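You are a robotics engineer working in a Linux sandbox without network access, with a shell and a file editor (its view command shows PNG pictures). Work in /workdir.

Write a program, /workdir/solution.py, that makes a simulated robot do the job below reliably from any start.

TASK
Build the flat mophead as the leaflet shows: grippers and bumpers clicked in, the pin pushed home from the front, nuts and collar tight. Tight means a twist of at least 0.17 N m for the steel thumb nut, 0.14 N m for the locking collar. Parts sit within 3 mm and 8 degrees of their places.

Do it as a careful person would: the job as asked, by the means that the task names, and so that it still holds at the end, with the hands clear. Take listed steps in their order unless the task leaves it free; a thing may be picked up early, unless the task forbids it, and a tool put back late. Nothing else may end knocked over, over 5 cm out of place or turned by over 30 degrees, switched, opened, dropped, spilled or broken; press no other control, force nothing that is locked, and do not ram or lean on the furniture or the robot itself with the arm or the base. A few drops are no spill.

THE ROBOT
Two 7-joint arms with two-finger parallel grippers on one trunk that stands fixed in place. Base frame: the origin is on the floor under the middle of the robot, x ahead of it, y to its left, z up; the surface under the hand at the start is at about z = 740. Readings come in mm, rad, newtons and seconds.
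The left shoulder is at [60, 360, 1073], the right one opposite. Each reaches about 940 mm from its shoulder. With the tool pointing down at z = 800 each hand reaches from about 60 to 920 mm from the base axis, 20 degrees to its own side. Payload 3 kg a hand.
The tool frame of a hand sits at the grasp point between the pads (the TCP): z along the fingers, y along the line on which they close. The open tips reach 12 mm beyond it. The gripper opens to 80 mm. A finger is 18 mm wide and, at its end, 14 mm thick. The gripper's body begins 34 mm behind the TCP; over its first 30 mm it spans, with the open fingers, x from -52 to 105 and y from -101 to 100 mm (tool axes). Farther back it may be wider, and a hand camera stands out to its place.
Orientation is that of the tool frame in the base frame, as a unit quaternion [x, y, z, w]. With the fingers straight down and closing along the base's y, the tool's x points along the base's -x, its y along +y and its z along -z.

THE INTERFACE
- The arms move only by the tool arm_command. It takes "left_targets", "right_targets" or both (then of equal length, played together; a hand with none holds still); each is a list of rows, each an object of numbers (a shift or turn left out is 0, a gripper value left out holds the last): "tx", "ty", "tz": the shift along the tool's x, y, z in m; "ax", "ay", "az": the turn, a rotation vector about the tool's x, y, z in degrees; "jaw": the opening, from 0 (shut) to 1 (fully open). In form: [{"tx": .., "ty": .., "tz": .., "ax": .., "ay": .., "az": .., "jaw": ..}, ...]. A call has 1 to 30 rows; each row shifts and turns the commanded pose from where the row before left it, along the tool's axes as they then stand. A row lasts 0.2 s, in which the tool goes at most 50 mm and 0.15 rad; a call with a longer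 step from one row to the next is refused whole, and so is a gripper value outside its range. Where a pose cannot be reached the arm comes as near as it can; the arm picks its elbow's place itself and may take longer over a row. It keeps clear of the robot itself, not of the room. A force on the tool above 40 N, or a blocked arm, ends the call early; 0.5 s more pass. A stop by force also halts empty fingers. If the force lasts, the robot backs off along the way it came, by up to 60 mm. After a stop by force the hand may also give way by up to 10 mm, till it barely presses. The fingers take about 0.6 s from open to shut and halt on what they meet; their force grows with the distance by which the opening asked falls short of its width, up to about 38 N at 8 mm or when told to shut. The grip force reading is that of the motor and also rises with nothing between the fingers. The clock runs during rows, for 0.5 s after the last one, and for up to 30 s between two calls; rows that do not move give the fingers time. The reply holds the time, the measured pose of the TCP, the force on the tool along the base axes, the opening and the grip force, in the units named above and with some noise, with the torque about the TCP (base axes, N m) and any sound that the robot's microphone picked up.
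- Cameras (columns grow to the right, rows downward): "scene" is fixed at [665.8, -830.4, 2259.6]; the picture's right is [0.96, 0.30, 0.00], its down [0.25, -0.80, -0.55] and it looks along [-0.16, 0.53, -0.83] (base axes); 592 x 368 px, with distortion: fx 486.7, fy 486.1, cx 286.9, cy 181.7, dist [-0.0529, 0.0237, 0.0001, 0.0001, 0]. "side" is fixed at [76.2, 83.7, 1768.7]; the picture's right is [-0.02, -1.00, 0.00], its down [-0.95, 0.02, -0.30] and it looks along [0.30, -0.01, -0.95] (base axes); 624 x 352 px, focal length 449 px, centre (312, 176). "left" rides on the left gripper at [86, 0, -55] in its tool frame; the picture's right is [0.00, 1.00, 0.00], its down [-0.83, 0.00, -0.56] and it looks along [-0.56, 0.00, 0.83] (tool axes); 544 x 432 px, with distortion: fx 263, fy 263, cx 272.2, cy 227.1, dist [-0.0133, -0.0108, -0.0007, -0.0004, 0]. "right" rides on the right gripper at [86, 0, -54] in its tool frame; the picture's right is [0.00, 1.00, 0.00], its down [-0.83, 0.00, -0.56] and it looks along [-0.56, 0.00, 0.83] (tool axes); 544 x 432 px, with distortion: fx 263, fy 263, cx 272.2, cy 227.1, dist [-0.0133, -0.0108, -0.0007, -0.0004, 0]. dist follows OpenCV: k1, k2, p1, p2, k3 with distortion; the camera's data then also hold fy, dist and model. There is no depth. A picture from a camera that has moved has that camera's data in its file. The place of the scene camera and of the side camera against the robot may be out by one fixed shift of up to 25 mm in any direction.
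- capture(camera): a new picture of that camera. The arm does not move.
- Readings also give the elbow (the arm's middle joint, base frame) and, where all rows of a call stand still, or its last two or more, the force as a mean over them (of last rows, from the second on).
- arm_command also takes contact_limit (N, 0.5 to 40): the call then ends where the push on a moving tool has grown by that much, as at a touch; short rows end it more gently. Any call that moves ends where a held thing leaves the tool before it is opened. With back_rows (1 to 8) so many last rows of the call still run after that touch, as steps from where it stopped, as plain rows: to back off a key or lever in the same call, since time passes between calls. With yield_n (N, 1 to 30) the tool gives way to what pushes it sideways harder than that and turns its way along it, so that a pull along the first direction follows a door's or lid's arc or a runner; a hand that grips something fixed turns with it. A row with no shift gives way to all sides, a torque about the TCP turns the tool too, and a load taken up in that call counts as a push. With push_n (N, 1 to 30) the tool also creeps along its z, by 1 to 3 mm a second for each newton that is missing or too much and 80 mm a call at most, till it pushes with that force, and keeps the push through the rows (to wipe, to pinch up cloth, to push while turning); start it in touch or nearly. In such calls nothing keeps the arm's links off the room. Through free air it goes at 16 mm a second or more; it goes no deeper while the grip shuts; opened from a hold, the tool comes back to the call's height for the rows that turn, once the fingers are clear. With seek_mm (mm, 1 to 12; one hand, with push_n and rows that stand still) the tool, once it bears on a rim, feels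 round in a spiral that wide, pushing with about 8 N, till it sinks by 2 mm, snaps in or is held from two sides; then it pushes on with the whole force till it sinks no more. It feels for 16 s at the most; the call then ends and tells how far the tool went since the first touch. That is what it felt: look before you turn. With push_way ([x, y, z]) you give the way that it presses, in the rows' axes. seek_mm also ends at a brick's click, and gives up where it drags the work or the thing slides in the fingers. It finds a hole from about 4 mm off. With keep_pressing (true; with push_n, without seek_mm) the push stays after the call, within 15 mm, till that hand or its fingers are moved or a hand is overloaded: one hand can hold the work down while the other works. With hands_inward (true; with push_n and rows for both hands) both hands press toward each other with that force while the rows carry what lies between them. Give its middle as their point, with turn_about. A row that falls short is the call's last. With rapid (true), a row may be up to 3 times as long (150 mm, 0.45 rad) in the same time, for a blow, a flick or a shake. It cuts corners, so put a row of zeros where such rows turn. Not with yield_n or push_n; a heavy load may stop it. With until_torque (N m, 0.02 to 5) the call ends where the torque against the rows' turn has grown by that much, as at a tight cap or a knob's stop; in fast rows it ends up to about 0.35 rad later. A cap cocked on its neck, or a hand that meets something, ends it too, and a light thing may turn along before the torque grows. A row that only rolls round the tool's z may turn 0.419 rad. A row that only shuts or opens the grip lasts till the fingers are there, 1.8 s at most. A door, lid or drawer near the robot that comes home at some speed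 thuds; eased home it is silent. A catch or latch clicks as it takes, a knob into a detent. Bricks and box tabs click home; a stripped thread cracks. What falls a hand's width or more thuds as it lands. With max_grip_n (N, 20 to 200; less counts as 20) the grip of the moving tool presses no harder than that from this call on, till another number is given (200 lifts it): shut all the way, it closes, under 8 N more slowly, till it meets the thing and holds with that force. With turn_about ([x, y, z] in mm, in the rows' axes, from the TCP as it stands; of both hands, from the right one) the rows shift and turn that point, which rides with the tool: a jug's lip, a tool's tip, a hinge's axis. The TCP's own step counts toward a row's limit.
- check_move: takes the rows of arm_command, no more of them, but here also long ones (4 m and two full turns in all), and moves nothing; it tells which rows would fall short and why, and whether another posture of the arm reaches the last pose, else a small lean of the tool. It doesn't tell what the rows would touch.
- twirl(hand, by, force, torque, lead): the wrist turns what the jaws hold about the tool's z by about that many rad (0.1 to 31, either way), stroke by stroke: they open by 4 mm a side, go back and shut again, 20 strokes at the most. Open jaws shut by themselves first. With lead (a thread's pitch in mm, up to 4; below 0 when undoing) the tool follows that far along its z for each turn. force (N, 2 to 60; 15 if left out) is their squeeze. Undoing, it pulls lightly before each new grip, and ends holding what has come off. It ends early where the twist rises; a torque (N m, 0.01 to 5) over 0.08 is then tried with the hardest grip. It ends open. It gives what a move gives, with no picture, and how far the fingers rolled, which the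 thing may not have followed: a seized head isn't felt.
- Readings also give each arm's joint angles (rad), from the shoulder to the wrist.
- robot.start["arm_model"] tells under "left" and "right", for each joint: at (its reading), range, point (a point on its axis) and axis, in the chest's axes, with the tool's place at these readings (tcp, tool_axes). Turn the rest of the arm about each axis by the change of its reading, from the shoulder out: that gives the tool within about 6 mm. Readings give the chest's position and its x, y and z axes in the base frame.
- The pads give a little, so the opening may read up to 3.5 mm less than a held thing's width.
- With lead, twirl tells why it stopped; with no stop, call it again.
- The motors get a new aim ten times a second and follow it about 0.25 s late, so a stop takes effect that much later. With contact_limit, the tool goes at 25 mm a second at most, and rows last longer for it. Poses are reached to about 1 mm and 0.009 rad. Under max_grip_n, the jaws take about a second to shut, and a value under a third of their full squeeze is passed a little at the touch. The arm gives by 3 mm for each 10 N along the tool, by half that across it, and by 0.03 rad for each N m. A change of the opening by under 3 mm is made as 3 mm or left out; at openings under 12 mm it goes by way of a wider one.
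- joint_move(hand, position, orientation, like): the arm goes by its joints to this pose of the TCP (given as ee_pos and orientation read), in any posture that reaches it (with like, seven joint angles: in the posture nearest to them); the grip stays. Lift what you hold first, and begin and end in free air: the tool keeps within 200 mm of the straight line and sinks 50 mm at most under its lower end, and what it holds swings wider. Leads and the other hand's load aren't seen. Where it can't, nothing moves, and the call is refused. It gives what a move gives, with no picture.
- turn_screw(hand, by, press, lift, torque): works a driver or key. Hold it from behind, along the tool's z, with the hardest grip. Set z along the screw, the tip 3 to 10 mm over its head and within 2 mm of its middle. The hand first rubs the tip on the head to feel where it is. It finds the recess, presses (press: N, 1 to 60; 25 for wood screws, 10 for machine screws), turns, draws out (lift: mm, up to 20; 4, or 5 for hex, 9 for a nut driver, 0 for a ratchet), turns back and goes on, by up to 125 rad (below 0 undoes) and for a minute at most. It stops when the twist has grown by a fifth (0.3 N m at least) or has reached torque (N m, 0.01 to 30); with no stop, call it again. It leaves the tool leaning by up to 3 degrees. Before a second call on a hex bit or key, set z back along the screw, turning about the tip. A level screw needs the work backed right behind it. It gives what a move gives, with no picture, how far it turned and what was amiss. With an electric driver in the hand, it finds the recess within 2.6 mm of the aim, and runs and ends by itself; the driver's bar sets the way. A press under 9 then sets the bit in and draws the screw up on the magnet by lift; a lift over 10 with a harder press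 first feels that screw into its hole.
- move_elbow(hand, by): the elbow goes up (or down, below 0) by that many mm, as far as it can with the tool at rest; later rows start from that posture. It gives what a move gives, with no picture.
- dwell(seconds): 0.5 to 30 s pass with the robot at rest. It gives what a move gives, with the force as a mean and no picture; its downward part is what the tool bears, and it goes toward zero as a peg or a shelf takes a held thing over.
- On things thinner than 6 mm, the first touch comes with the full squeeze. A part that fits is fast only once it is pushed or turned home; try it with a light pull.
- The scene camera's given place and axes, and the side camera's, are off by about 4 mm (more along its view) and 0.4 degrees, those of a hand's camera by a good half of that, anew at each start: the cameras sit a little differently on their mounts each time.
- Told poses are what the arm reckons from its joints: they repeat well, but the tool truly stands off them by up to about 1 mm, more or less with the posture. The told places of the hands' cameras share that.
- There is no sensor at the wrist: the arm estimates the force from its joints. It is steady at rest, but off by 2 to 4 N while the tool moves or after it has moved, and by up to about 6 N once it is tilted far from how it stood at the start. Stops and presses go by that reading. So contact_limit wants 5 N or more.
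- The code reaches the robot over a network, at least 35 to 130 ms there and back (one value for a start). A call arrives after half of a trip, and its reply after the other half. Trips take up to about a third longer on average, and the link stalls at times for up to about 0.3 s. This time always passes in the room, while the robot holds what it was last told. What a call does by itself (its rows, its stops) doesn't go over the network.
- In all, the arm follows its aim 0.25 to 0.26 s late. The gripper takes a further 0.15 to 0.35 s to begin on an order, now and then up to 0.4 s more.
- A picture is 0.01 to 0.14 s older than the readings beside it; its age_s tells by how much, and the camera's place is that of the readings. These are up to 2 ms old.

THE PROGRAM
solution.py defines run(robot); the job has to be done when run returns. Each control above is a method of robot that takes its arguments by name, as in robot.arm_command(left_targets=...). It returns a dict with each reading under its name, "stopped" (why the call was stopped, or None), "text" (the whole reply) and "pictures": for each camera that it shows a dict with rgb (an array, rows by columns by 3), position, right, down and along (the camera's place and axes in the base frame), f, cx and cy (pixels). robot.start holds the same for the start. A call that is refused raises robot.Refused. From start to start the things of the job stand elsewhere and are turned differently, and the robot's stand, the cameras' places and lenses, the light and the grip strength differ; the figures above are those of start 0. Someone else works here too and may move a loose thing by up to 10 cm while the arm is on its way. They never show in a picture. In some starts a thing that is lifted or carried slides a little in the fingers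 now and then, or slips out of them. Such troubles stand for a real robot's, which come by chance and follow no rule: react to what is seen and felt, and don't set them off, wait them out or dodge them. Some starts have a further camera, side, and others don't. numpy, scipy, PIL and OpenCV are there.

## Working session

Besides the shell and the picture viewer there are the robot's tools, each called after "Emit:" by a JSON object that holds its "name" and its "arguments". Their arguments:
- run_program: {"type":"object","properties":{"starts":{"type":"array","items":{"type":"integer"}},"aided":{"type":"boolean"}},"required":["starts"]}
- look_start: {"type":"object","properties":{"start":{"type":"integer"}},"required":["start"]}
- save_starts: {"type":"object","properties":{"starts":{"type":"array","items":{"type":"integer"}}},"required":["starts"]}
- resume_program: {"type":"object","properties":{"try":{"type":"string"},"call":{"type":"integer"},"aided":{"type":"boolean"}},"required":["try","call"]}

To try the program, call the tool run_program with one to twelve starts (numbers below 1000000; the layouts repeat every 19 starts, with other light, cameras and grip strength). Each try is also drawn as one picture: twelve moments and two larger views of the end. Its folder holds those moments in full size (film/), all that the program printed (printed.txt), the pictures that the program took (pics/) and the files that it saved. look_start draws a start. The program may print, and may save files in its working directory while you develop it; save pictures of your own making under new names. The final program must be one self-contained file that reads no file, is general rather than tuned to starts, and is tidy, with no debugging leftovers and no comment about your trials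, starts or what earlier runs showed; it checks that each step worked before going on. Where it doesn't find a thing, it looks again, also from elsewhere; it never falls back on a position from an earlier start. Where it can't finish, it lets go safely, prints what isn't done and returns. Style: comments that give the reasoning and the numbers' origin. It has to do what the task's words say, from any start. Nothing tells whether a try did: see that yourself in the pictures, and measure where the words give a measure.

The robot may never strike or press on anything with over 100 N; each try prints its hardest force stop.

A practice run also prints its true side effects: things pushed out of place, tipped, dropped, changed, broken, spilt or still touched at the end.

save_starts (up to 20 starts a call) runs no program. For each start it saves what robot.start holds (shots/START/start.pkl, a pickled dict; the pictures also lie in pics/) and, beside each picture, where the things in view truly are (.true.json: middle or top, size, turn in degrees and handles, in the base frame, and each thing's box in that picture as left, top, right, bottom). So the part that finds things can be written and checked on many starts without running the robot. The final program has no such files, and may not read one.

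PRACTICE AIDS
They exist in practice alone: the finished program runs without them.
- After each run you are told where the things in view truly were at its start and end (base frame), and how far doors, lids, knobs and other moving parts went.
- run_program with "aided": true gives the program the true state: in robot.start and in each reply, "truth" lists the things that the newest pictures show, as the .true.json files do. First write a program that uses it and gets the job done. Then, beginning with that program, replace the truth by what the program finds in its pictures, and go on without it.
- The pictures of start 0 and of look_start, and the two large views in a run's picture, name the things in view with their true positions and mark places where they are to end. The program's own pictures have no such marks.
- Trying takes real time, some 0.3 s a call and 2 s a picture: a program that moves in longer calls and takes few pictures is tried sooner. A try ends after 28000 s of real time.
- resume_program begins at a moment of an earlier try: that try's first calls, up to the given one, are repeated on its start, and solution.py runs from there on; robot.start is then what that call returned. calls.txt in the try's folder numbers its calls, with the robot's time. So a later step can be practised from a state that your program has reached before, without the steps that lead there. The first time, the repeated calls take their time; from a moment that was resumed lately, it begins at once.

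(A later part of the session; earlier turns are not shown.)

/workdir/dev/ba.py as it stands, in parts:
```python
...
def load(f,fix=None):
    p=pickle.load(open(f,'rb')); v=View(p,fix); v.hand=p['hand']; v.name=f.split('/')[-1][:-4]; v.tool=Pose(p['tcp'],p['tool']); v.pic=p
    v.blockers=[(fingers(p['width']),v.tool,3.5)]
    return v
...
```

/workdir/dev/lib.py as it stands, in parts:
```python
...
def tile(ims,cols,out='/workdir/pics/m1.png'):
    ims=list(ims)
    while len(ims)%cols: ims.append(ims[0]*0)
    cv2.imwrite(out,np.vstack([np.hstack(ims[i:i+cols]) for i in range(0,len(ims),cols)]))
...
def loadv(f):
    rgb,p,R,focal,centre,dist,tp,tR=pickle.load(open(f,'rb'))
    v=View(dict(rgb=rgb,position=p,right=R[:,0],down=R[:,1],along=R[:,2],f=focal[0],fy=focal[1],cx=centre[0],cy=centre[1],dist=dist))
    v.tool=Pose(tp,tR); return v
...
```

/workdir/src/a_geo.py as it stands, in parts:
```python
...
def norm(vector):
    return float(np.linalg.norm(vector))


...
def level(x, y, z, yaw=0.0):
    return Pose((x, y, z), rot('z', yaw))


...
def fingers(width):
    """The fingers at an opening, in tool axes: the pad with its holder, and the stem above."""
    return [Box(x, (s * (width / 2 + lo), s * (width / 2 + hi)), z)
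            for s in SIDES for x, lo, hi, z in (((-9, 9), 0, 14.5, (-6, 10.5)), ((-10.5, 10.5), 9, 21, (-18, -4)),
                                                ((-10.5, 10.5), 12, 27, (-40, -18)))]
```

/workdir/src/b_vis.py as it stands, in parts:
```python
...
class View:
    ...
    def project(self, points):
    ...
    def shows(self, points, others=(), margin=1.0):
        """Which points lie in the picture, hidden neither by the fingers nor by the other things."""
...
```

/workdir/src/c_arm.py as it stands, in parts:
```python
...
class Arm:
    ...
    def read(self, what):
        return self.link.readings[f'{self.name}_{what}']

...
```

Emit:
{"name": "run_program", "arguments": {"starts": [29,30,31,32,33,34,35,36,37], "aided": true}}

```text
start 29: the program ran to its end; ended at 23 s after 18 calls; force stops 0; side effects: none; picture: runs/028_start29/film.png
truly, at the start (base frame, mm): bare mop frame middle [585.0, 36.0, 766.0], turned -90.0 degrees; saddle clamp middle [456.0, 208.0, 748.0], turned -14.0 degrees; saddle clamp middle [448.0, -125.0, 748.0], turned -107.0 degrees; swivel fork middle [459.0, 294.0, 762.0], turned -70.0 degrees; pole socket middle [708.0, 46.0, 788.0], turned 76.0 degrees; pivot pin middle [478.0, 1.0, 748.0], turned -167.0 degrees; cloth gripper middle [593.0, 389.0, 747.0], turned 94.0 degrees; cloth gripper middle [528.0, 275.0, 747.0], turned 96.0 degrees; cloth gripper middle [668.0, 213.0, 747.0], turned 73.0 degrees; cloth gripper middle [622.0, 289.0, 747.0], turned 91.0 degrees; end bumper middle [782.0, 256.0, 748.0], turned -68.0 degrees; steel thumb nut middle [456.0, -257.0, 747.0], turned 144.0 degrees; end bumper middle [739.0, -207.0, 748.0], turned -90.0 degrees; steel thumb nut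 middle [540.0, -242.0, 747.0], turned 33.0 degrees; locking collar middle [696.0, -83.0, 751.0], turned -51.0 degrees; leaflet middle [909.0, -72.0, 873.0], turned -87.0 degrees
truly, at the end (base frame, mm): bare mop frame middle [585.0, 36.0, 766.0], turned -90.0 degrees; saddle clamp middle [456.0, 208.0, 748.0], turned -14.0 degrees; saddle clamp middle [448.0, -125.0, 748.0], turned -107.0 degrees; swivel fork middle [459.0, 294.0, 762.0], turned -70.0 degrees; pole socket middle [708.0, 46.0, 788.0], turned 76.0 degrees; pivot pin middle [478.0, 1.0, 748.0], turned -167.0 degrees; cloth gripper middle [593.0, 389.0, 747.0], turned 94.0 degrees; cloth gripper middle [528.0, 275.0, 747.0], turned 96.0 degrees; cloth gripper middle [668.0, 213.0, 747.0], turned 73.0 degrees; cloth gripper middle [622.0, 289.0, 747.0], turned 91.0 degrees; end bumper middle [782.0, 256.0, 748.0], turned -68.0 degrees; steel thumb nut middle [456.0, -257.0, 747.0], turned 144.0 degrees; end bumper middle [739.0, -207.0, 748.0], turned -90.0 degrees; steel thumb nut middle [540.0, -242.0, 747.0], turned 33.0 degrees; locking collar middle [696.0, -83.0, 751.0], turned -51.0 degrees; socket stand middle [620.0, -280.0, 751.0], turned -90.0 degrees
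18

start 30: the program ran to its end; ended at 20 s after 18 calls; force stops 0; side effects: none; picture: runs/028_start30/film.png
truly, at the start (base frame, mm): bare mop frame middle [500.0, 8.0, 766.0], turned -86.0 degrees; saddle clamp middle [613.0, 186.0, 748.0], turned 28.0 degrees; saddle clamp middle [604.0, 83.0, 748.0], turned -60.0 degrees; swivel fork middle [551.0, 407.0, 762.0], turned 141.0 degrees; pole socket middle [658.0, -37.0, 788.0], turned -1.0 degrees; pivot pin middle [388.0, -49.0, 747.0], turned 113.0 degrees; cloth gripper middle [377.0, 309.0, 747.0], turned 91.0 degrees; cloth gripper middle [393.0, 174.0, 747.0], turned 121.0 degrees; cloth gripper middle [456.0, 340.0, 747.0], turned 116.0 degrees; cloth gripper middle [454.0, 268.0, 747.0], turned 112.0 degrees; end bumper middle [600.0, 313.0, 748.0], turned -91.0 degrees; steel thumb nut middle [400.0, -121.0, 747.0], turned 97.0 degrees; end bumper middle [625.0, -303.0, 748.0], turned -105.0 degrees; steel thumb nut middle [416.0, -343.0, 747.0], turned 142.0 degrees; locking collar middle [654.0, -103.0, 751.0], turned 97.0 degrees; leaflet middle [810.0, 0.0, 873.0], turned -89.0 degrees
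truly, at the end (base frame, mm): bare mop frame middle [500.0, 8.0, 766.0], turned -86.0 degrees; saddle clamp middle [613.0, 186.0, 748.0], turned 28.0 degrees; saddle clamp middle [604.0, 83.0, 748.0], turned -60.0 degrees; swivel fork middle [551.0, 407.0, 762.0], turned 141.0 degrees; pole socket middle [658.0, -37.0, 788.0], turned -1.0 degrees; pivot pin middle [388.0, -49.0, 747.0], turned 113.0 degrees; cloth gripper middle [377.0, 309.0, 747.0], turned 91.0 degrees; cloth gripper middle [393.0, 174.0, 747.0], turned 121.0 degrees; cloth gripper middle [456.0, 340.0, 747.0], turned 116.0 degrees; cloth gripper middle [454.0, 268.0, 747.0], turned 112.0 degrees; end bumper middle [600.0, 313.0, 748.0], turned -91.0 degrees; steel thumb nut middle [400.0, -121.0, 747.0], turned 97.0 degrees; end bumper middle [625.0, -303.0, 748.0], turned -105.0 degrees; steel thumb nut middle [416.0, -343.0, 747.0], turned 142.0 degrees; locking collar middle [654.0, -103.0, 751.0], turned 97.0 degrees; socket stand middle [520.0, -280.0, 751.0], turned -90.0 degrees
18

start 31: the program ran to its end; ended at 22 s after 18 calls; force stops 0; side effects: none; picture: runs/028_start31/film.png
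truly, at the start (base frame, mm): bare mop frame middle [522.0, -10.0, 766.0], turned -91.0 degrees; saddle clamp middle [464.0, 411.0, 748.0], turned -77.0 degrees; saddle clamp middle [354.0, 135.0, 748.0], turned 90.0 degrees; swivel fork middle [414.0, 125.0, 762.0], turned -112.0 degrees; pole socket middle [334.0, -74.0, 788.0], turned -136.0 degrees; pivot pin middle [403.0, -10.0, 751.0], turned -88.0 degrees; cloth gripper middle [370.0, 208.0, 747.0], turned 110.0 degrees; cloth gripper middle [394.0, 276.0, 747.0], turned 51.0 degrees; cloth gripper middle [625.0, 252.0, 747.0], turned 82.0 degrees; cloth gripper middle [516.0, 325.0, 747.0], turned 96.0 degrees; end bumper middle [679.0, 327.0, 748.0], turned 3.0 degrees; steel thumb nut middle [336.0, -171.0, 747.0], turned 88.0 degrees; end bumper middle [697.0, -272.0, 748.0], turned -97.0 degrees; steel thumb nut middle [461.0, -345.0, 747.0], turned 22.0 degrees; locking collar middle [626.0, -65.0, 751.0], turned 104.0 degrees; socket stand middle [520.0, -280.0, 751.0], turned -90.0 degrees
truly, at the end (base frame, mm): bare mop frame middle [522.0, -10.0, 766.0], turned -91.0 degrees; saddle clamp middle [464.0, 411.0, 748.0], turned -77.0 degrees; saddle clamp middle [354.0, 135.0, 748.0], turned 90.0 degrees; swivel fork middle [414.0, 125.0, 762.0], turned -112.0 degrees; pole socket middle [334.0, -74.0, 788.0], turned -136.0 degrees; pivot pin middle [403.0, -10.0, 751.0], turned -88.0 degrees; cloth gripper middle [370.0, 208.0, 747.0], turned 110.0 degrees; cloth gripper middle [394.0, 276.0, 747.0], turned 51.0 degrees; cloth gripper middle [625.0, 252.0, 747.0], turned 82.0 degrees; cloth gripper middle [516.0, 325.0, 747.0], turned 96.0 degrees; end bumper middle [679.0, 327.0, 748.0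], turned 3.0 degrees; steel thumb nut middle [336.0, -171.0, 747.0], turned 88.0 degrees; end bumper middle [697.0, -272.0, 748.0], turned -97.0 degrees; steel thumb nut middle [461.0, -345.0, 747.0], turned 22.0 degrees; locking collar middle [626.0, -65.0, 751.0], turned 104.0 degrees; socket stand middle [520.0, -280.0, 751.0], turned -90.0 degrees
18

start 32: the program ran to its end; ended at 21 s after 18 calls; force stops 0; side effects: none; picture: runs/028_start32/film.png
truly, at the start (base frame, mm): bare mop frame middle [599.0, -12.0, 766.0], turned -94.0 degrees; saddle clamp middle [479.0, 151.0, 748.0], turned 82.0 degrees; saddle clamp middle [652.0, -389.0, 748.0], turned -151.0 degrees; swivel fork middle [714.0, 72.0, 762.0], turned 112.0 degrees; pole socket middle [475.0, -314.0, 788.0], turned 11.0 degrees; pivot pin middle [506.0, -44.0, 747.0], turned -6.0 degrees; cloth gripper middle [546.0, 386.0, 747.0], turned 81.0 degrees; cloth gripper middle [578.0, 217.0, 747.0], turned 70.0 degrees; cloth gripper middle [473.0, 321.0, 747.0], turned 123.0 degrees; cloth gripper middle [602.0, 343.0, 747.0], turned 98.0 degrees; end bumper middle [699.0, 289.0, 748.0], turned -125.0 degrees; steel thumb nut middle [503.0, -142.0, 747.0], turned -110.0 degrees; end bumper middle [797.0, -262.0, 748.0], turned -74.0 degrees; steel thumb nut middle [545.0, -342.0, 747.0], turned 113.0 degrees; locking collar middle [702.0, -100.0, 751.0], turned 52.0 degrees; leaflet middle [895.0, 12.0, 873.0], turned -96.0 degrees
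truly, at the end (base frame, mm): bare mop frame middle [599.0, -12.0, 766.0], turned -94.0 degrees; saddle clamp middle [479.0, 151.0, 748.0], turned 82.0 degrees; saddle clamp middle [652.0, -389.0, 748.0], turned -151.0 degrees; swivel fork middle [714.0, 72.0, 762.0], turned 112.0 degrees; pole socket middle [475.0, -314.0, 788.0], turned 11.0 degrees; pivot pin middle [506.0, -44.0, 747.0], turned -6.0 degrees; cloth gripper middle [546.0, 386.0, 747.0], turned 81.0 degrees; cloth gripper middle [578.0, 217.0, 747.0], turned 70.0 degrees; cloth gripper middle [473.0, 321.0, 747.0], turned 123.0 degrees; cloth gripper middle [602.0, 343.0, 747.0], turned 98.0 degrees; end bumper middle [699.0, 289.0, 748.0], turned -125.0 degrees; steel thumb nut middle [503.0, -142.0, 747.0], turned -110.0 degrees; end bumper middle [797.0, -262.0, 748.0], turned -74.0 degrees; steel thumb nut middle [545.0, -342.0, 747.0], turned 113.0 degrees; locking collar middle [702.0, -100.0, 751.0], turned 52.0 degrees; socket stand middle [620.0, -280.0, 751.0], turned -90.0 degrees
18

start 33: the program ran to its end; ended at 20 s after 18 calls; force stops 0; side effects: none; picture: runs/028_start33/film.png
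truly, at the start (base frame, mm): bare mop frame middle [653.0, 64.0, 766.0], turned -95.0 degrees; saddle clamp middle [788.0, 124.0, 748.0], turned 84.0 degrees; saddle clamp middle [802.0, -324.0, 748.0], turned -104.0 degrees; swivel fork middle [793.0, 206.0, 762.0], turned -145.0 degrees; pole socket middle [588.0, -181.0, 761.0], turned 93.0 degrees; pivot pin middle [543.0, -46.0, 751.0], turned -89.0 degrees; cloth gripper middle [548.0, 393.0, 747.0], turned 105.0 degrees; cloth gripper middle [542.0, 260.0, 747.0], turned 105.0 degrees; cloth gripper middle [701.0, 422.0, 747.0], turned 99.0 degrees; cloth gripper middle [621.0, 304.0, 747.0], turned 75.0 degrees; end bumper middle [807.0, 331.0, 748.0], turned -82.0 degrees; steel thumb nut middle [543.0, -184.0, 747.0], turned 113.0 degrees; end bumper middle [838.0, -216.0, 748.0], turned -90.0 degrees; steel thumb nut middle [630.0, -289.0, 747.0], turned 60.0 degrees; locking collar middle [801.0, -15.0, 751.0], turned -169.0 degrees; pin rest middle [543.0, -46.0, 747.0], turned -89.0 degrees
truly, at the end (base frame, mm): bare mop frame middle [653.0, 64.0, 766.0], turned -95.0 degrees; saddle clamp middle [788.0, 124.0, 748.0], turned 84.0 degrees; saddle clamp middle [802.0, -324.0, 748.0], turned -104.0 degrees; swivel fork middle [793.0, 206.0, 762.0], turned -145.0 degrees; pole socket middle [588.0, -181.0, 761.0], turned 93.0 degrees; pivot pin middle [543.0, -46.0, 751.0], turned -89.0 degrees; cloth gripper middle [548.0, 393.0, 747.0], turned 105.0 degrees; cloth gripper middle [542.0, 260.0, 747.0], turned 105.0 degrees; cloth gripper middle [701.0, 422.0, 747.0], turned 99.0 degrees; cloth gripper middle [621.0, 304.0, 747.0], turned 75.0 degrees; end bumper middle [807.0, 331.0, 748.0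], turned -82.0 degrees; steel thumb nut middle [543.0, -184.0, 747.0], turned 113.0 degrees; end bumper middle [838.0, -216.0, 748.0], turned -90.0 degrees; steel thumb nut middle [630.0, -289.0, 747.0], turned 60.0 degrees; locking collar middle [801.0, -15.0, 751.0], turned -169.0 degrees; socket stand middle [673.0, -195.0, 751.0], turned -75.0 degrees
17

start 34: the program ran to its end; ended at 23 s after 18 calls; force stops 0; side effects: none; picture: runs/028_start34/film.png
truly, at the start (base frame, mm): bare mop frame middle [649.0, 88.0, 766.0], turned -95.0 degrees; saddle clamp middle [726.0, 422.0, 748.0], turned -155.0 degrees; saddle clamp middle [579.0, -151.0, 748.0], turned -9.0 degrees; swivel fork middle [516.0, -24.0, 762.0], turned -60.0 degrees; pole socket middle [811.0, -142.0, 788.0], turned -15.0 degrees; pivot pin middle [511.0, 131.0, 751.0], turned -124.0 degrees; cloth gripper middle [705.0, 326.0, 747.0], turned -88.0 degrees; cloth gripper middle [520.0, 335.0, 747.0], turned 15.0 degrees; cloth gripper middle [615.0, 383.0, 747.0], turned 101.0 degrees; cloth gripper middle [749.0, 260.0, 747.0], turned 79.0 degrees; end bumper middle [802.0, 347.0, 748.0], turned -72.0 degrees; steel thumb nut middle [682.0, -144.0, 747.0], turned 55.0 degrees; end bumper middle [759.0, -265.0, 748.0], turned -96.0 degrees; steel thumb nut middle [553.0, -282.0, 747.0], turned -2.0 degrees; locking collar middle [754.0, -55.0, 751.0], turned 55.0 degrees; pin rest middle [510.0, 131.0, 747.0], turned -124.0 degrees
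truly, at the end (base frame, mm): bare mop frame middle [649.0, 88.0, 766.0], turned -95.0 degrees; saddle clamp middle [726.0, 422.0, 748.0], turned -155.0 degrees; saddle clamp middle [579.0, -151.0, 748.0], turned -9.0 degrees; swivel fork middle [516.0, -24.0, 762.0], turned -60.0 degrees; pole socket middle [811.0, -142.0, 788.0], turned -15.0 degrees; pivot pin middle [511.0, 131.0, 751.0], turned -124.0 degrees; cloth gripper middle [705.0, 326.0, 747.0], turned -88.0 degrees; cloth gripper middle [520.0, 335.0, 747.0], turned 15.0 degrees; cloth gripper middle [615.0, 383.0, 747.0], turned 101.0 degrees; cloth gripper middle [749.0, 260.0, 747.0], turned 79.0 degrees; end bumper middle [802.0, 347.0, 748.0], turned -72.0 degrees; steel thumb nut middle [682.0, -144.0, 747.0], turned 55.0 degrees; end bumper middle [759.0, -265.0, 748.0], turned -96.0 degrees; steel thumb nut middle [553.0, -282.0, 747.0], turned -2.0 degrees; locking collar middle [754.0, -55.0, 751.0], turned 55.0 degrees; pin rest middle [510.0, 131.0, 747.0], turned -124.0 degrees
17

start 35: the program ran to its end; ended at 23 s after 18 calls; force stops 0; side effects: none; picture: runs/028_start35/film.png
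truly, at the start (base frame, mm): bare mop frame middle [624.0, 92.0, 766.0], turned -80.0 degrees; saddle clamp middle [793.0, 446.0, 748.0], turned 168.0 degrees; saddle clamp middle [480.0, -82.0, 748.0], turned 22.0 degrees; swivel fork middle [755.0, 150.0, 762.0], turned 76.0 degrees; pole socket middle [720.0, -343.0, 788.0], turned -102.0 degrees; pivot pin middle [477.0, 70.0, 748.0], turned -45.0 degrees; cloth gripper middle [477.0, 311.0, 747.0], turned 73.0 degrees; cloth gripper middle [466.0, 230.0, 747.0], turned 91.0 degrees; cloth gripper middle [530.0, 399.0, 747.0], turned 103.0 degrees; cloth gripper middle [607.0, 360.0, 747.0], turned 117.0 degrees; end bumper middle [697.0, 359.0, 748.0], turned -84.0 degrees; steel thumb nut middle [548.0, -224.0, 747.0], turned 75.0 degrees; end bumper middle [743.0, -223.0, 748.0], turned -47.0 degrees; steel thumb nut middle [568.0, -341.0, 747.0], turned 38.0 degrees; locking collar middle [758.0, -1.0, 751.0], turned 84.0 degrees; pin rest middle [493.0, 101.0, 747.0], turned -90.0 degrees
truly, at the end (base frame, mm): bare mop frame middle [624.0, 92.0, 766.0], turned -80.0 degrees; saddle clamp middle [793.0, 446.0, 748.0], turned 168.0 degrees; saddle clamp middle [480.0, -82.0, 748.0], turned 22.0 degrees; swivel fork middle [755.0, 150.0, 762.0], turned 76.0 degrees; pole socket middle [720.0, -343.0, 788.0], turned -102.0 degrees; pivot pin middle [477.0, 70.0, 748.0], turned -45.0 degrees; cloth gripper middle [477.0, 311.0, 747.0], turned 73.0 degrees; cloth gripper middle [466.0, 230.0, 747.0], turned 91.0 degrees; cloth gripper middle [530.0, 399.0, 747.0], turned 103.0 degrees; cloth gripper middle [607.0, 360.0, 747.0], turned 117.0 degrees; end bumper middle [697.0, 359.0, 748.0], turned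 -84.0 degrees; steel thumb nut middle [548.0, -224.0, 747.0], turned 75.0 degrees; end bumper middle [743.0, -223.0, 748.0], turned -47.0 degrees; steel thumb nut middle [568.0, -341.0, 747.0], turned 38.0 degrees; locking collar middle [758.0, -1.0, 751.0], turned 84.0 degrees; socket stand middle [620.0, -230.0, 751.0], turned -90.0 degrees
18

start 36: the program ran to its end; ended at 20 s after 18 calls; force stops 0; side effects: none; picture: runs/028_start36/film.png
truly, at the start (base frame, mm): bare mop frame middle [645.0, 10.0, 766.0], turned 91.0 degrees; saddle clamp middle [531.0, -124.0, 748.0], turned 86.0 degrees; saddle clamp middle [796.0, -1.0, 748.0], turned 72.0 degrees; swivel fork middle [816.0, 177.0, 762.0], turned 103.0 degrees; pole socket middle [501.0, -206.0, 788.0], turned 89.0 degrees; pivot pin middle [510.0, -9.0, 751.0], turned -98.0 degrees; cloth gripper middle [505.0, 218.0, 747.0], turned 55.0 degrees; cloth gripper middle [566.0, 331.0, 747.0], turned -117.0 degrees; cloth gripper middle [681.0, 334.0, 747.0], turned 4.0 degrees; cloth gripper middle [741.0, 236.0, 747.0], turned 61.0 degrees; end bumper middle [799.0, 303.0, 748.0], turned 113.0 degrees; steel thumb nut middle [593.0, -225.0, 747.0], turned 53.0 degrees; end bumper middle [781.0, -291.0, 748.0], turned -113.0 degrees; steel thumb nut middle [507.0, -306.0, 747.0], turned 95.0 degrees; locking collar middle [764.0, -79.0, 751.0], turned 72.0 degrees; pin rest middle [510.0, -9.0, 747.0], turned -98.0 degrees
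truly, at the end (base frame, mm): bare mop frame middle [645.0, 10.0, 766.0], turned 91.0 degrees; saddle clamp middle [531.0, -124.0, 748.0], turned 86.0 degrees; saddle clamp middle [796.0, -1.0, 748.0], turned 72.0 degrees; swivel fork middle [816.0, 177.0, 762.0], turned 103.0 degrees; pole socket middle [501.0, -206.0, 788.0], turned 89.0 degrees; pivot pin middle [510.0, -9.0, 751.0], turned -98.0 degrees; cloth gripper middle [505.0, 218.0, 747.0], turned 55.0 degrees; cloth gripper middle [566.0, 331.0, 747.0], turned -117.0 degrees; cloth gripper middle [681.0, 334.0, 747.0], turned 4.0 degrees; cloth gripper middle [741.0, 236.0, 747.0], turned 61.0 degrees; end bumper middle [799.0, 303.0, 748.0], turned 113.0 degrees; steel thumb nut middle [593.0, -225.0, 747.0], turned 53.0 degrees; end bumper middle [781.0, -291.0, 748.0], turned -113.0 degrees; steel thumb nut middle [507.0, -306.0, 747.0], turned 95.0 degrees; locking collar middle [764.0, -79.0, 751.0], turned 72.0 degrees; socket stand middle [670.0, -280.0, 751.0], turned -90.0 degrees
17

start 37: the program ran to its end; ended at 20 s after 18 calls; force stops 0; side effects: none; picture: runs/028_start37/film.png
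truly, at the start (base frame, mm): bare mop frame middle [658.0, 20.0, 766.0], turned -90.0 degrees; saddle clamp middle [669.0, 409.0, 748.0], turned 143.0 degrees; saddle clamp middle [803.0, -17.0, 748.0], turned 153.0 degrees; swivel fork middle [765.0, 134.0, 762.0], turned -47.0 degrees; pole socket middle [685.0, -362.0, 788.0], turned -117.0 degrees; pivot pin middle [559.0, -81.0, 747.0], turned 51.0 degrees; cloth gripper middle [524.0, 339.0, 747.0], turned -173.0 degrees; cloth gripper middle [544.0, 225.0, 747.0], turned 59.0 degrees; cloth gripper middle [699.0, 271.0, 747.0], turned 108.0 degrees; cloth gripper middle [768.0, 230.0, 747.0], turned 67.0 degrees; end bumper middle [741.0, 329.0, 748.0], turned -95.0 degrees; steel thumb nut middle [604.0, -218.0, 747.0], turned 57.0 degrees; end bumper middle [750.0, -214.0, 748.0], turned -96.0 degrees; steel thumb nut middle [548.0, -317.0, 747.0], turned 62.0 degrees; locking collar middle [804.0, -84.0, 751.0], turned -108.0 degrees; pin rest middle [542.0, 10.0, 747.0], turned -90.0 degrees
truly, at the end (base frame, mm): bare mop frame middle [658.0, 20.0, 766.0], turned -90.0 degrees; saddle clamp middle [669.0, 409.0, 748.0], turned 143.0 degrees; saddle clamp middle [803.0, -17.0, 748.0], turned 153.0 degrees; swivel fork middle [765.0, 134.0, 762.0], turned -47.0 degrees; pole socket middle [685.0, -362.0, 788.0], turned -117.0 degrees; pivot pin middle [559.0, -81.0, 747.0], turned 51.0 degrees; cloth gripper middle [524.0, 339.0, 747.0], turned -173.0 degrees; cloth gripper middle [544.0, 225.0, 747.0], turned 59.0 degrees; cloth gripper middle [699.0, 271.0, 747.0], turned 108.0 degrees; cloth gripper middle [768.0, 230.0, 747.0], turned 67.0 degrees; end bumper middle [741.0, 329.0, 748.0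], turned -95.0 degrees; steel thumb nut middle [604.0, -218.0, 747.0], turned 57.0 degrees; end bumper middle [750.0, -214.0, 748.0], turned -96.0 degrees; steel thumb nut middle [548.0, -317.0, 747.0], turned 62.0 degrees; locking collar middle [804.0, -84.0, 751.0], turned -108.0 degrees; socket stand middle [670.0, -280.0, 751.0], turned -90.0 degrees
17
```

```bash
cd /workdir
cat >> dev/lib.py <<'EOF'
KIND = {'bare mop frame': 'frame', 'cloth gripper': 'gripper', 'end bumper': 'bumper', 'swivel fork': 'fork', 'saddle clamp': 'clamp',
        'steel thumb nut': 'nut', 'pole socket': 'socket', 'pivot pin': 'pin', 'locking collar': 'collar'}
def survey_of(i):
    d=glob.glob(f'/workdir/runs/02[678]_start{i+19}')[0]
    vs=[loadv(f) for f in sorted(glob.glob(d+'/v*.pkl'))]
    for v in vs: v.hand=[(fingers(80),v.tool,1.5)]
    return vs,pickle.load(open(d+'/truth.pkl','rb'))
EOF
cat > dev/u2.py <<'EOF'
exec(open('/workdir/dev/lib.py').read())
# colour statistics of parts relative to the table
out={}
for i in range(19):
    vs,T=survey_of(i)
    for v in vs:
        rgb=cv2.GaussianBlur(v.rgb.astype(np.float32),(0,0),1.0)+4
        L=np.log(rgb)
        g=np.mgrid[330:700:8,-400:400:8].reshape(2,-1).T; P=np.c_[g,np.full(len(g),740.)]
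        P=P[v.shows(P)]; px=v.project(P).round().astype(int)
        f=np.stack([L[...,2]-L[...,0],L[...,1]-L[...,0],L.mean(2)],-1)
        s=f[px[:,1],px[:,0]]; m=np.median(s,0)
        out.setdefault('table_abs',[]).append(m); out.setdefault('table_mad',[]).append(np.median(np.abs(s-m),0))
        for t in T:
            c=np.array(t['centre']); k=KIND.get(t['name'],t['name'])
            P={'nut':c+[[7,0,7],[-7,0,7],[0,7,7],[0,-7,7]],'collar':c+[[17.5,0,10],[-17.5,0,10]],'frame':level(*c[:2],750,t['yaw'])([[0,30,0],[150,0,0],[-150,0,0]]),'pin':level(*c,t['yaw']+90)([[-16,0,0]]),'clamp':c+[[0,0,8]],'fork':c+[[0,0,-12]],'pin rest':level(*c[:2],743,t['yaw']+90)([[-10,11,0],[-10,-11,0]])}.get(k,c[None]+[0,0,5])
            P=np.array(P,float); P=P[v.shows(P)]
            if len(P) and norm(c[:2]-v.camera.p[:2])<280:
                px=v.project(P).round().astype(int); out.setdefault(k,[]).extend(f[px[:,1],px[:,0]]-m)
for k,a in out.items(): print(f'{k:14s}',len(a),*[np.percentile(a,q,axis=0) for q in (1,5,50,95,99)])
EOF
python3 dev/u2.py
```

```text
table_abs      152 [-0.52 -0.21  4.53] [-0.47 -0.19  4.65] [-0.4  -0.14  4.82] [-0.29 -0.08  5.01] [-0.27 -0.06  5.08]
table_mad      152 [0.01 0.01 0.04] [0.01 0.01 0.05] [0.02 0.01 0.1 ] [0.03 0.01 0.2 ] [0.05 0.02 0.27]
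clamp          102 [ 0.23  0.05 -0.44] [ 0.24  0.05 -0.31] [ 0.26  0.07 -0.19] [ 0.29  0.08 -0.  ] [0.29 0.08 0.03]
fork           44 [ 0.15  0.29 -2.35] [ 0.17  0.53 -2.  ] [ 0.34  0.75 -1.15] [ 0.44  1.03 -0.57] [ 0.45  1.1  -0.55]
gripper        233 [ 0.9   0.28 -1.25] [ 0.98  0.32 -1.19] [ 1.11  0.41 -0.89] [ 1.27  0.51 -0.7 ] [ 1.31  0.55 -0.66]
bumper         79 [-2.62 -0.21 -0.88] [-2.48 -0.2  -0.84] [-1.84 -0.18 -0.52] [-0.92 -0.16 -0.18] [-0.83 -0.15 -0.17]
frame          184 [ 0.1   0.02 -0.39] [ 0.13  0.03 -0.23] [0.21 0.05 0.06] [0.26 0.07 0.35] [0.29 0.08 0.4 ]
socket         48 [ 0.01 -0.04 -3.13] [ 0.03 -0.02 -2.83] [ 0.12  0.01 -1.48] [ 0.21  0.06 -1.12] [ 0.22  0.06 -1.  ]
pin            68 [-1.17 -1.14 -0.99] [-1.1  -1.11 -0.93] [-0.94 -0.99 -0.72] [-0.73 -0.85 -0.47] [-0.7  -0.81 -0.44]
collar         84 [-1.33 -0.65 -0.85] [-1.26 -0.62 -0.67] [-0.88 -0.52 -0.42] [-0.59 -0.37 -0.22] [-0.31 -0.22 -0.09]
pin rest       130 [-0.81 -0.91 -0.72] [-0.24 -0.36 -0.52] [ 0.22  0.05 -0.05] [0.27 0.07 0.49] [0.28 0.08 0.53]
nut            527 [ 0.05  0.   -1.2 ] [ 0.1   0.02 -0.59] [ 0.18  0.04 -0.15] [0.34 0.11 0.59] [0.42 0.16 0.69]
socket stand   59 [ 0.17  0.03 -0.9 ] [ 0.21  0.05 -0.81] [ 0.25  0.07 -0.5 ] [0.28 0.08 0.34] [0.3  0.09 0.36]
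leaflet        5 [ 0.09  0.01 -0.52] [ 0.09  0.01 -0.52] [ 0.14  0.03 -0.42] [ 0.18  0.06 -0.07] [ 0.19  0.06 -0.05]
```

```bash
cd /workdir && cat > dev/u3.py <<'EOF'
exec(open('/workdir/dev/lib.py').read())
def feat(v):
    L=np.log(cv2.GaussianBlur(v.rgb.astype(np.float32),(0,0),1.0)+4)
    return np.stack([L[...,2]-L[...,0],L[...,1]-L[...,0],L.mean(2)],-1)
ims=[]
for i in eval(sys.argv[1]):
    vs,T=survey_of(i); ms=[]
    xs=np.arange(1000,220,-2.); ys=np.arange(620,-600,-2.)
    G=np.stack(np.meshgrid(xs,ys,indexing='ij'),-1).reshape(-1,2); P=np.c_[G,np.full(len(G),750.)]
    st=[]
    for v in vs:
        f=feat(v)
        g=np.mgrid[330:700:8,-400:400:8].reshape(2,-1).T; Q=np.c_[g,np.full(len(g),740.)]
        Q=Q[v.shows(Q)]; px=v.project(Q).round().astype(int); m=np.median(f[px[:,1],px[:,0]],0); ms.append(m[0])
        ok=v.shows(P)&(np.linalg.norm(P[:,:2]-v.camera.p[:2],axis=1)<420)
        s=cv2.remap(f,*[v.project(P)[:,k].reshape(len(xs),-1).astype(np.float32) for k in (0,1)],cv2.INTER_LINEAR)-m
        s[~ok.reshape(len(xs),-1)]=np.nan; st.append(s)
    print(i,np.array(ms))
    st=np.array(st)
    import warnings; warnings.simplefilter('ignore')
    a=np.nanmin(st[...,0],0); b=np.nanmedian(st[...,0],0)
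    im=np.hstack([np.clip(np.nan_to_num(x)*600+60,0,255).astype(np.uint8) for x in (a,b)])
    ims.append(cv2.cvtColor(im,cv2.COLOR_GRAY2BGR))
tile([cv2.resize(m,None,fx=0.78,fy=0.78,interpolation=cv2.INTER_AREA) for m in ims],2)
EOF
python3 dev/u3.py "[0,4,6,9,12,14,16,18]"
```

```text
0 [-0.41 -0.41 -0.41 -0.42 -0.42 -0.43 -0.42 -0.42]
4 [-0.43 -0.42 -0.42 -0.43 -0.36 -0.38 -0.37 -0.35]
6 [-0.39 -0.38 -0.38 -0.38 -0.41 -0.41 -0.4  -0.39]
9 [-0.45 -0.44 -0.45 -0.45 -0.46 -0.47 -0.47 -0.47]
12 [-0.47 -0.47 -0.48 -0.48 -0.37 -0.38 -0.38 -0.37]
14 [-0.29 -0.28 -0.29 -0.29 -0.44 -0.45 -0.44 -0.42]
16 [-0.42 -0.41 -0.42 -0.43 -0.33 -0.34 -0.35 -0.33]
18 [-0.39 -0.37 -0.37 -0.38 -0.38 -0.4  -0.39 -0.37]
```

View /workdir/pics/m1.png

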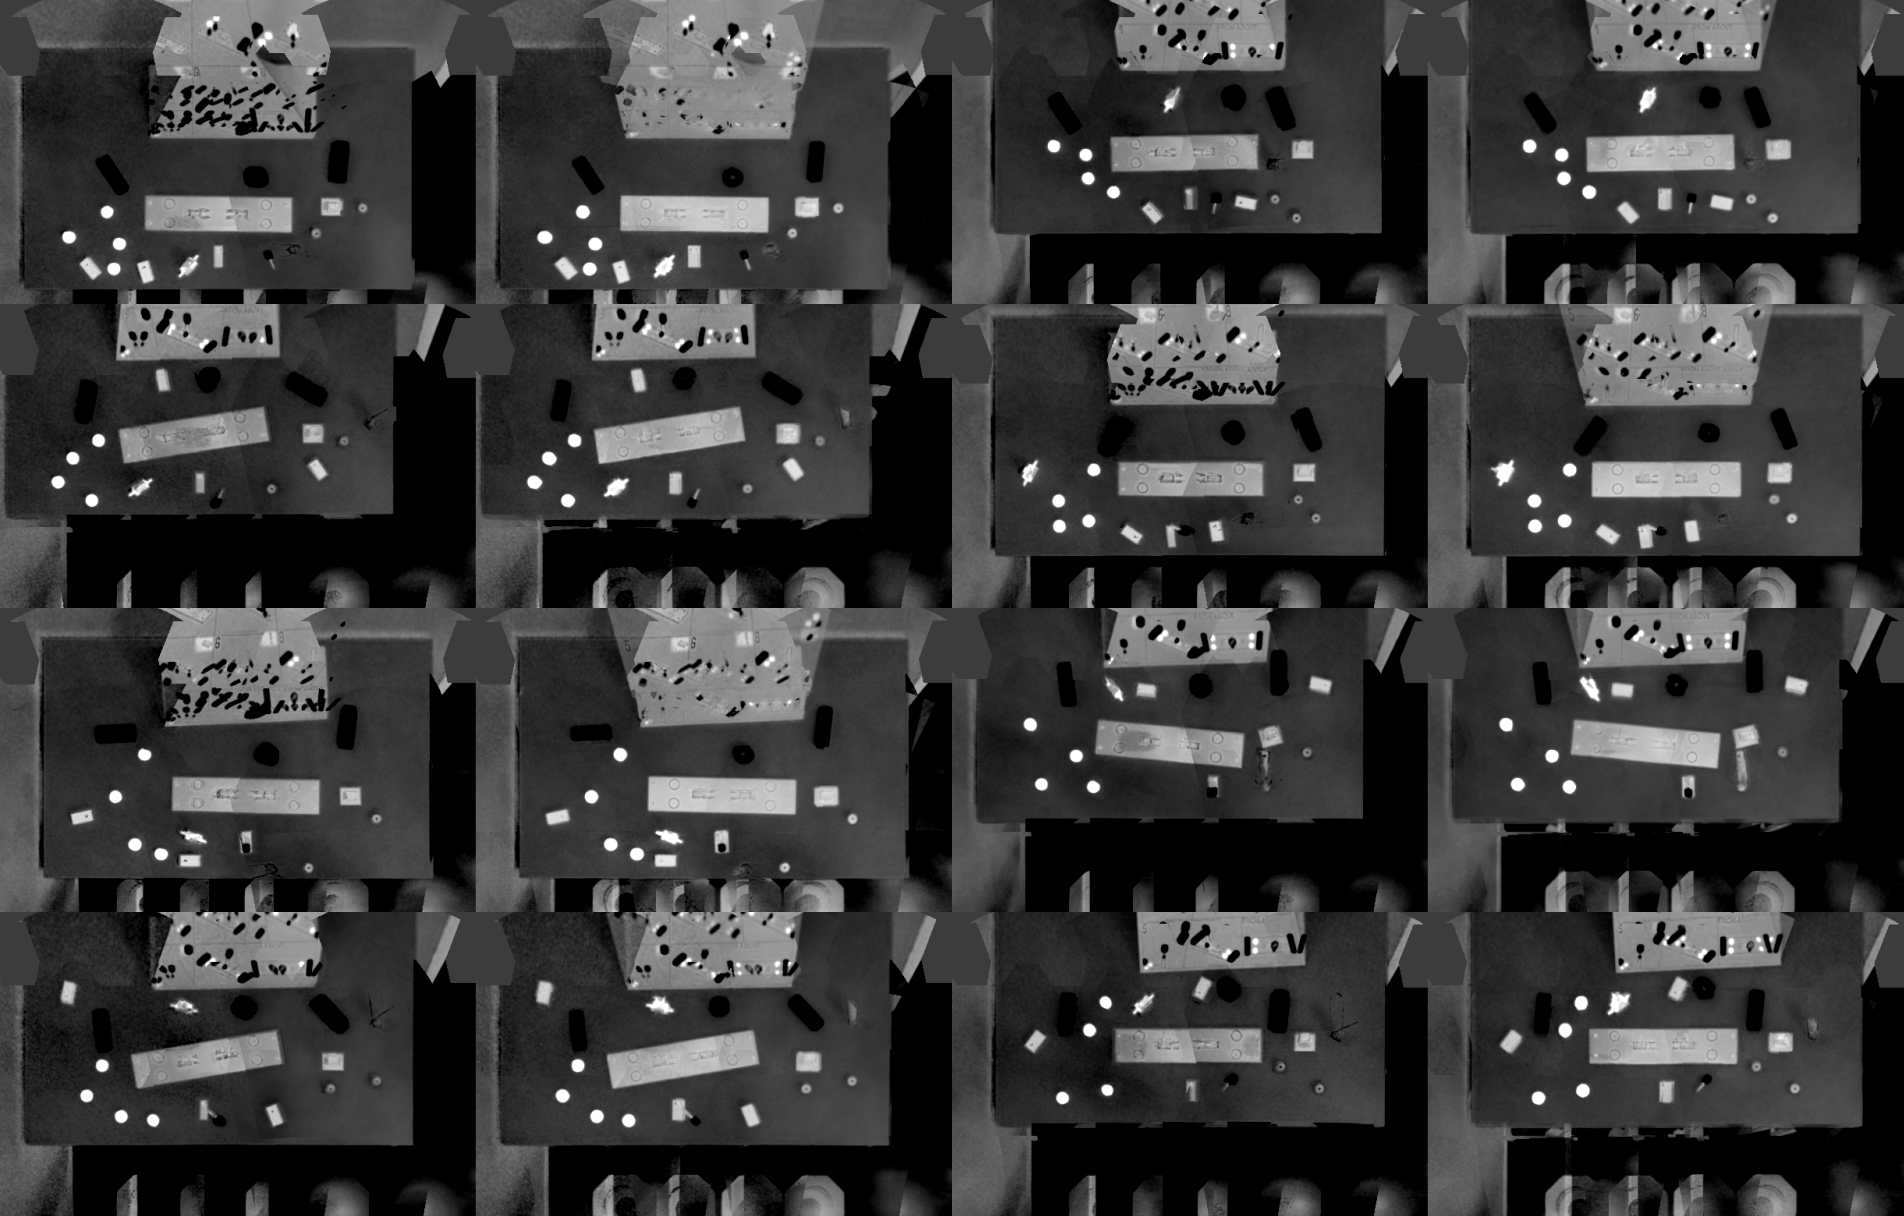

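```bash
cd /workdir && cat > dev/u4.py <<'EOF'
exec(open('/workdir/dev/lib.py').read())
TONES=('table','grey','black','blue','green','yellow','red','other')
COL=np.array([(170,200,215),(150,150,150),(0,0,0),(255,60,0),(0,160,0),(0,220,255),(0,0,255),(200,0,200)],np.uint8)
def feat(v):
    r,g,b=cv2.split(np.log(cv2.GaussianBlur(v.rgb.astype(np.float32),(0,0),1.0)+4))
    return np.stack([b-r,g-r,(r+g+b)/3],-1)
def labels(v,tint):
    B,G,L=np.moveaxis(feat(v)-tint,-1,0)
    return np.select([(B>0.6)&(G<0.6*B),(G>0.2)&(G>=0.6*B),(B<-0.45)&(G>0.35*B),(G<-0.3),L<-0.9,B>0.085,B>-0.09],[3,4,5,6,2,1,0],7)
ims=[]
for i,k in eval(sys.argv[1]):
    vs,T=survey_of(i); v=vs[k]; f=feat(v)
    g=np.mgrid[330:700:8,-400:400:8].reshape(2,-1).T; Q=np.c_[g,np.full(len(g),740.)]
    Q=Q[v.shows(Q)]; px=v.project(Q).round().astype(int); m=np.median(f[px[:,1],px[:,0]],0)
    ims+=[cv2.rotate(cv2.resize(x,(480,381),interpolation=cv2.INTER_AREA),cv2.ROTATE_180) for x in (v.rgb[...,::-1],COL[labels(v,m)])]
tile(ims,4)
EOF
python3 dev/u4.py "[(0,0),(0,4),(14,5),(14,2),(16,0),(16,6),(9,1),(18,7)]"
```

```text
(no output)
```

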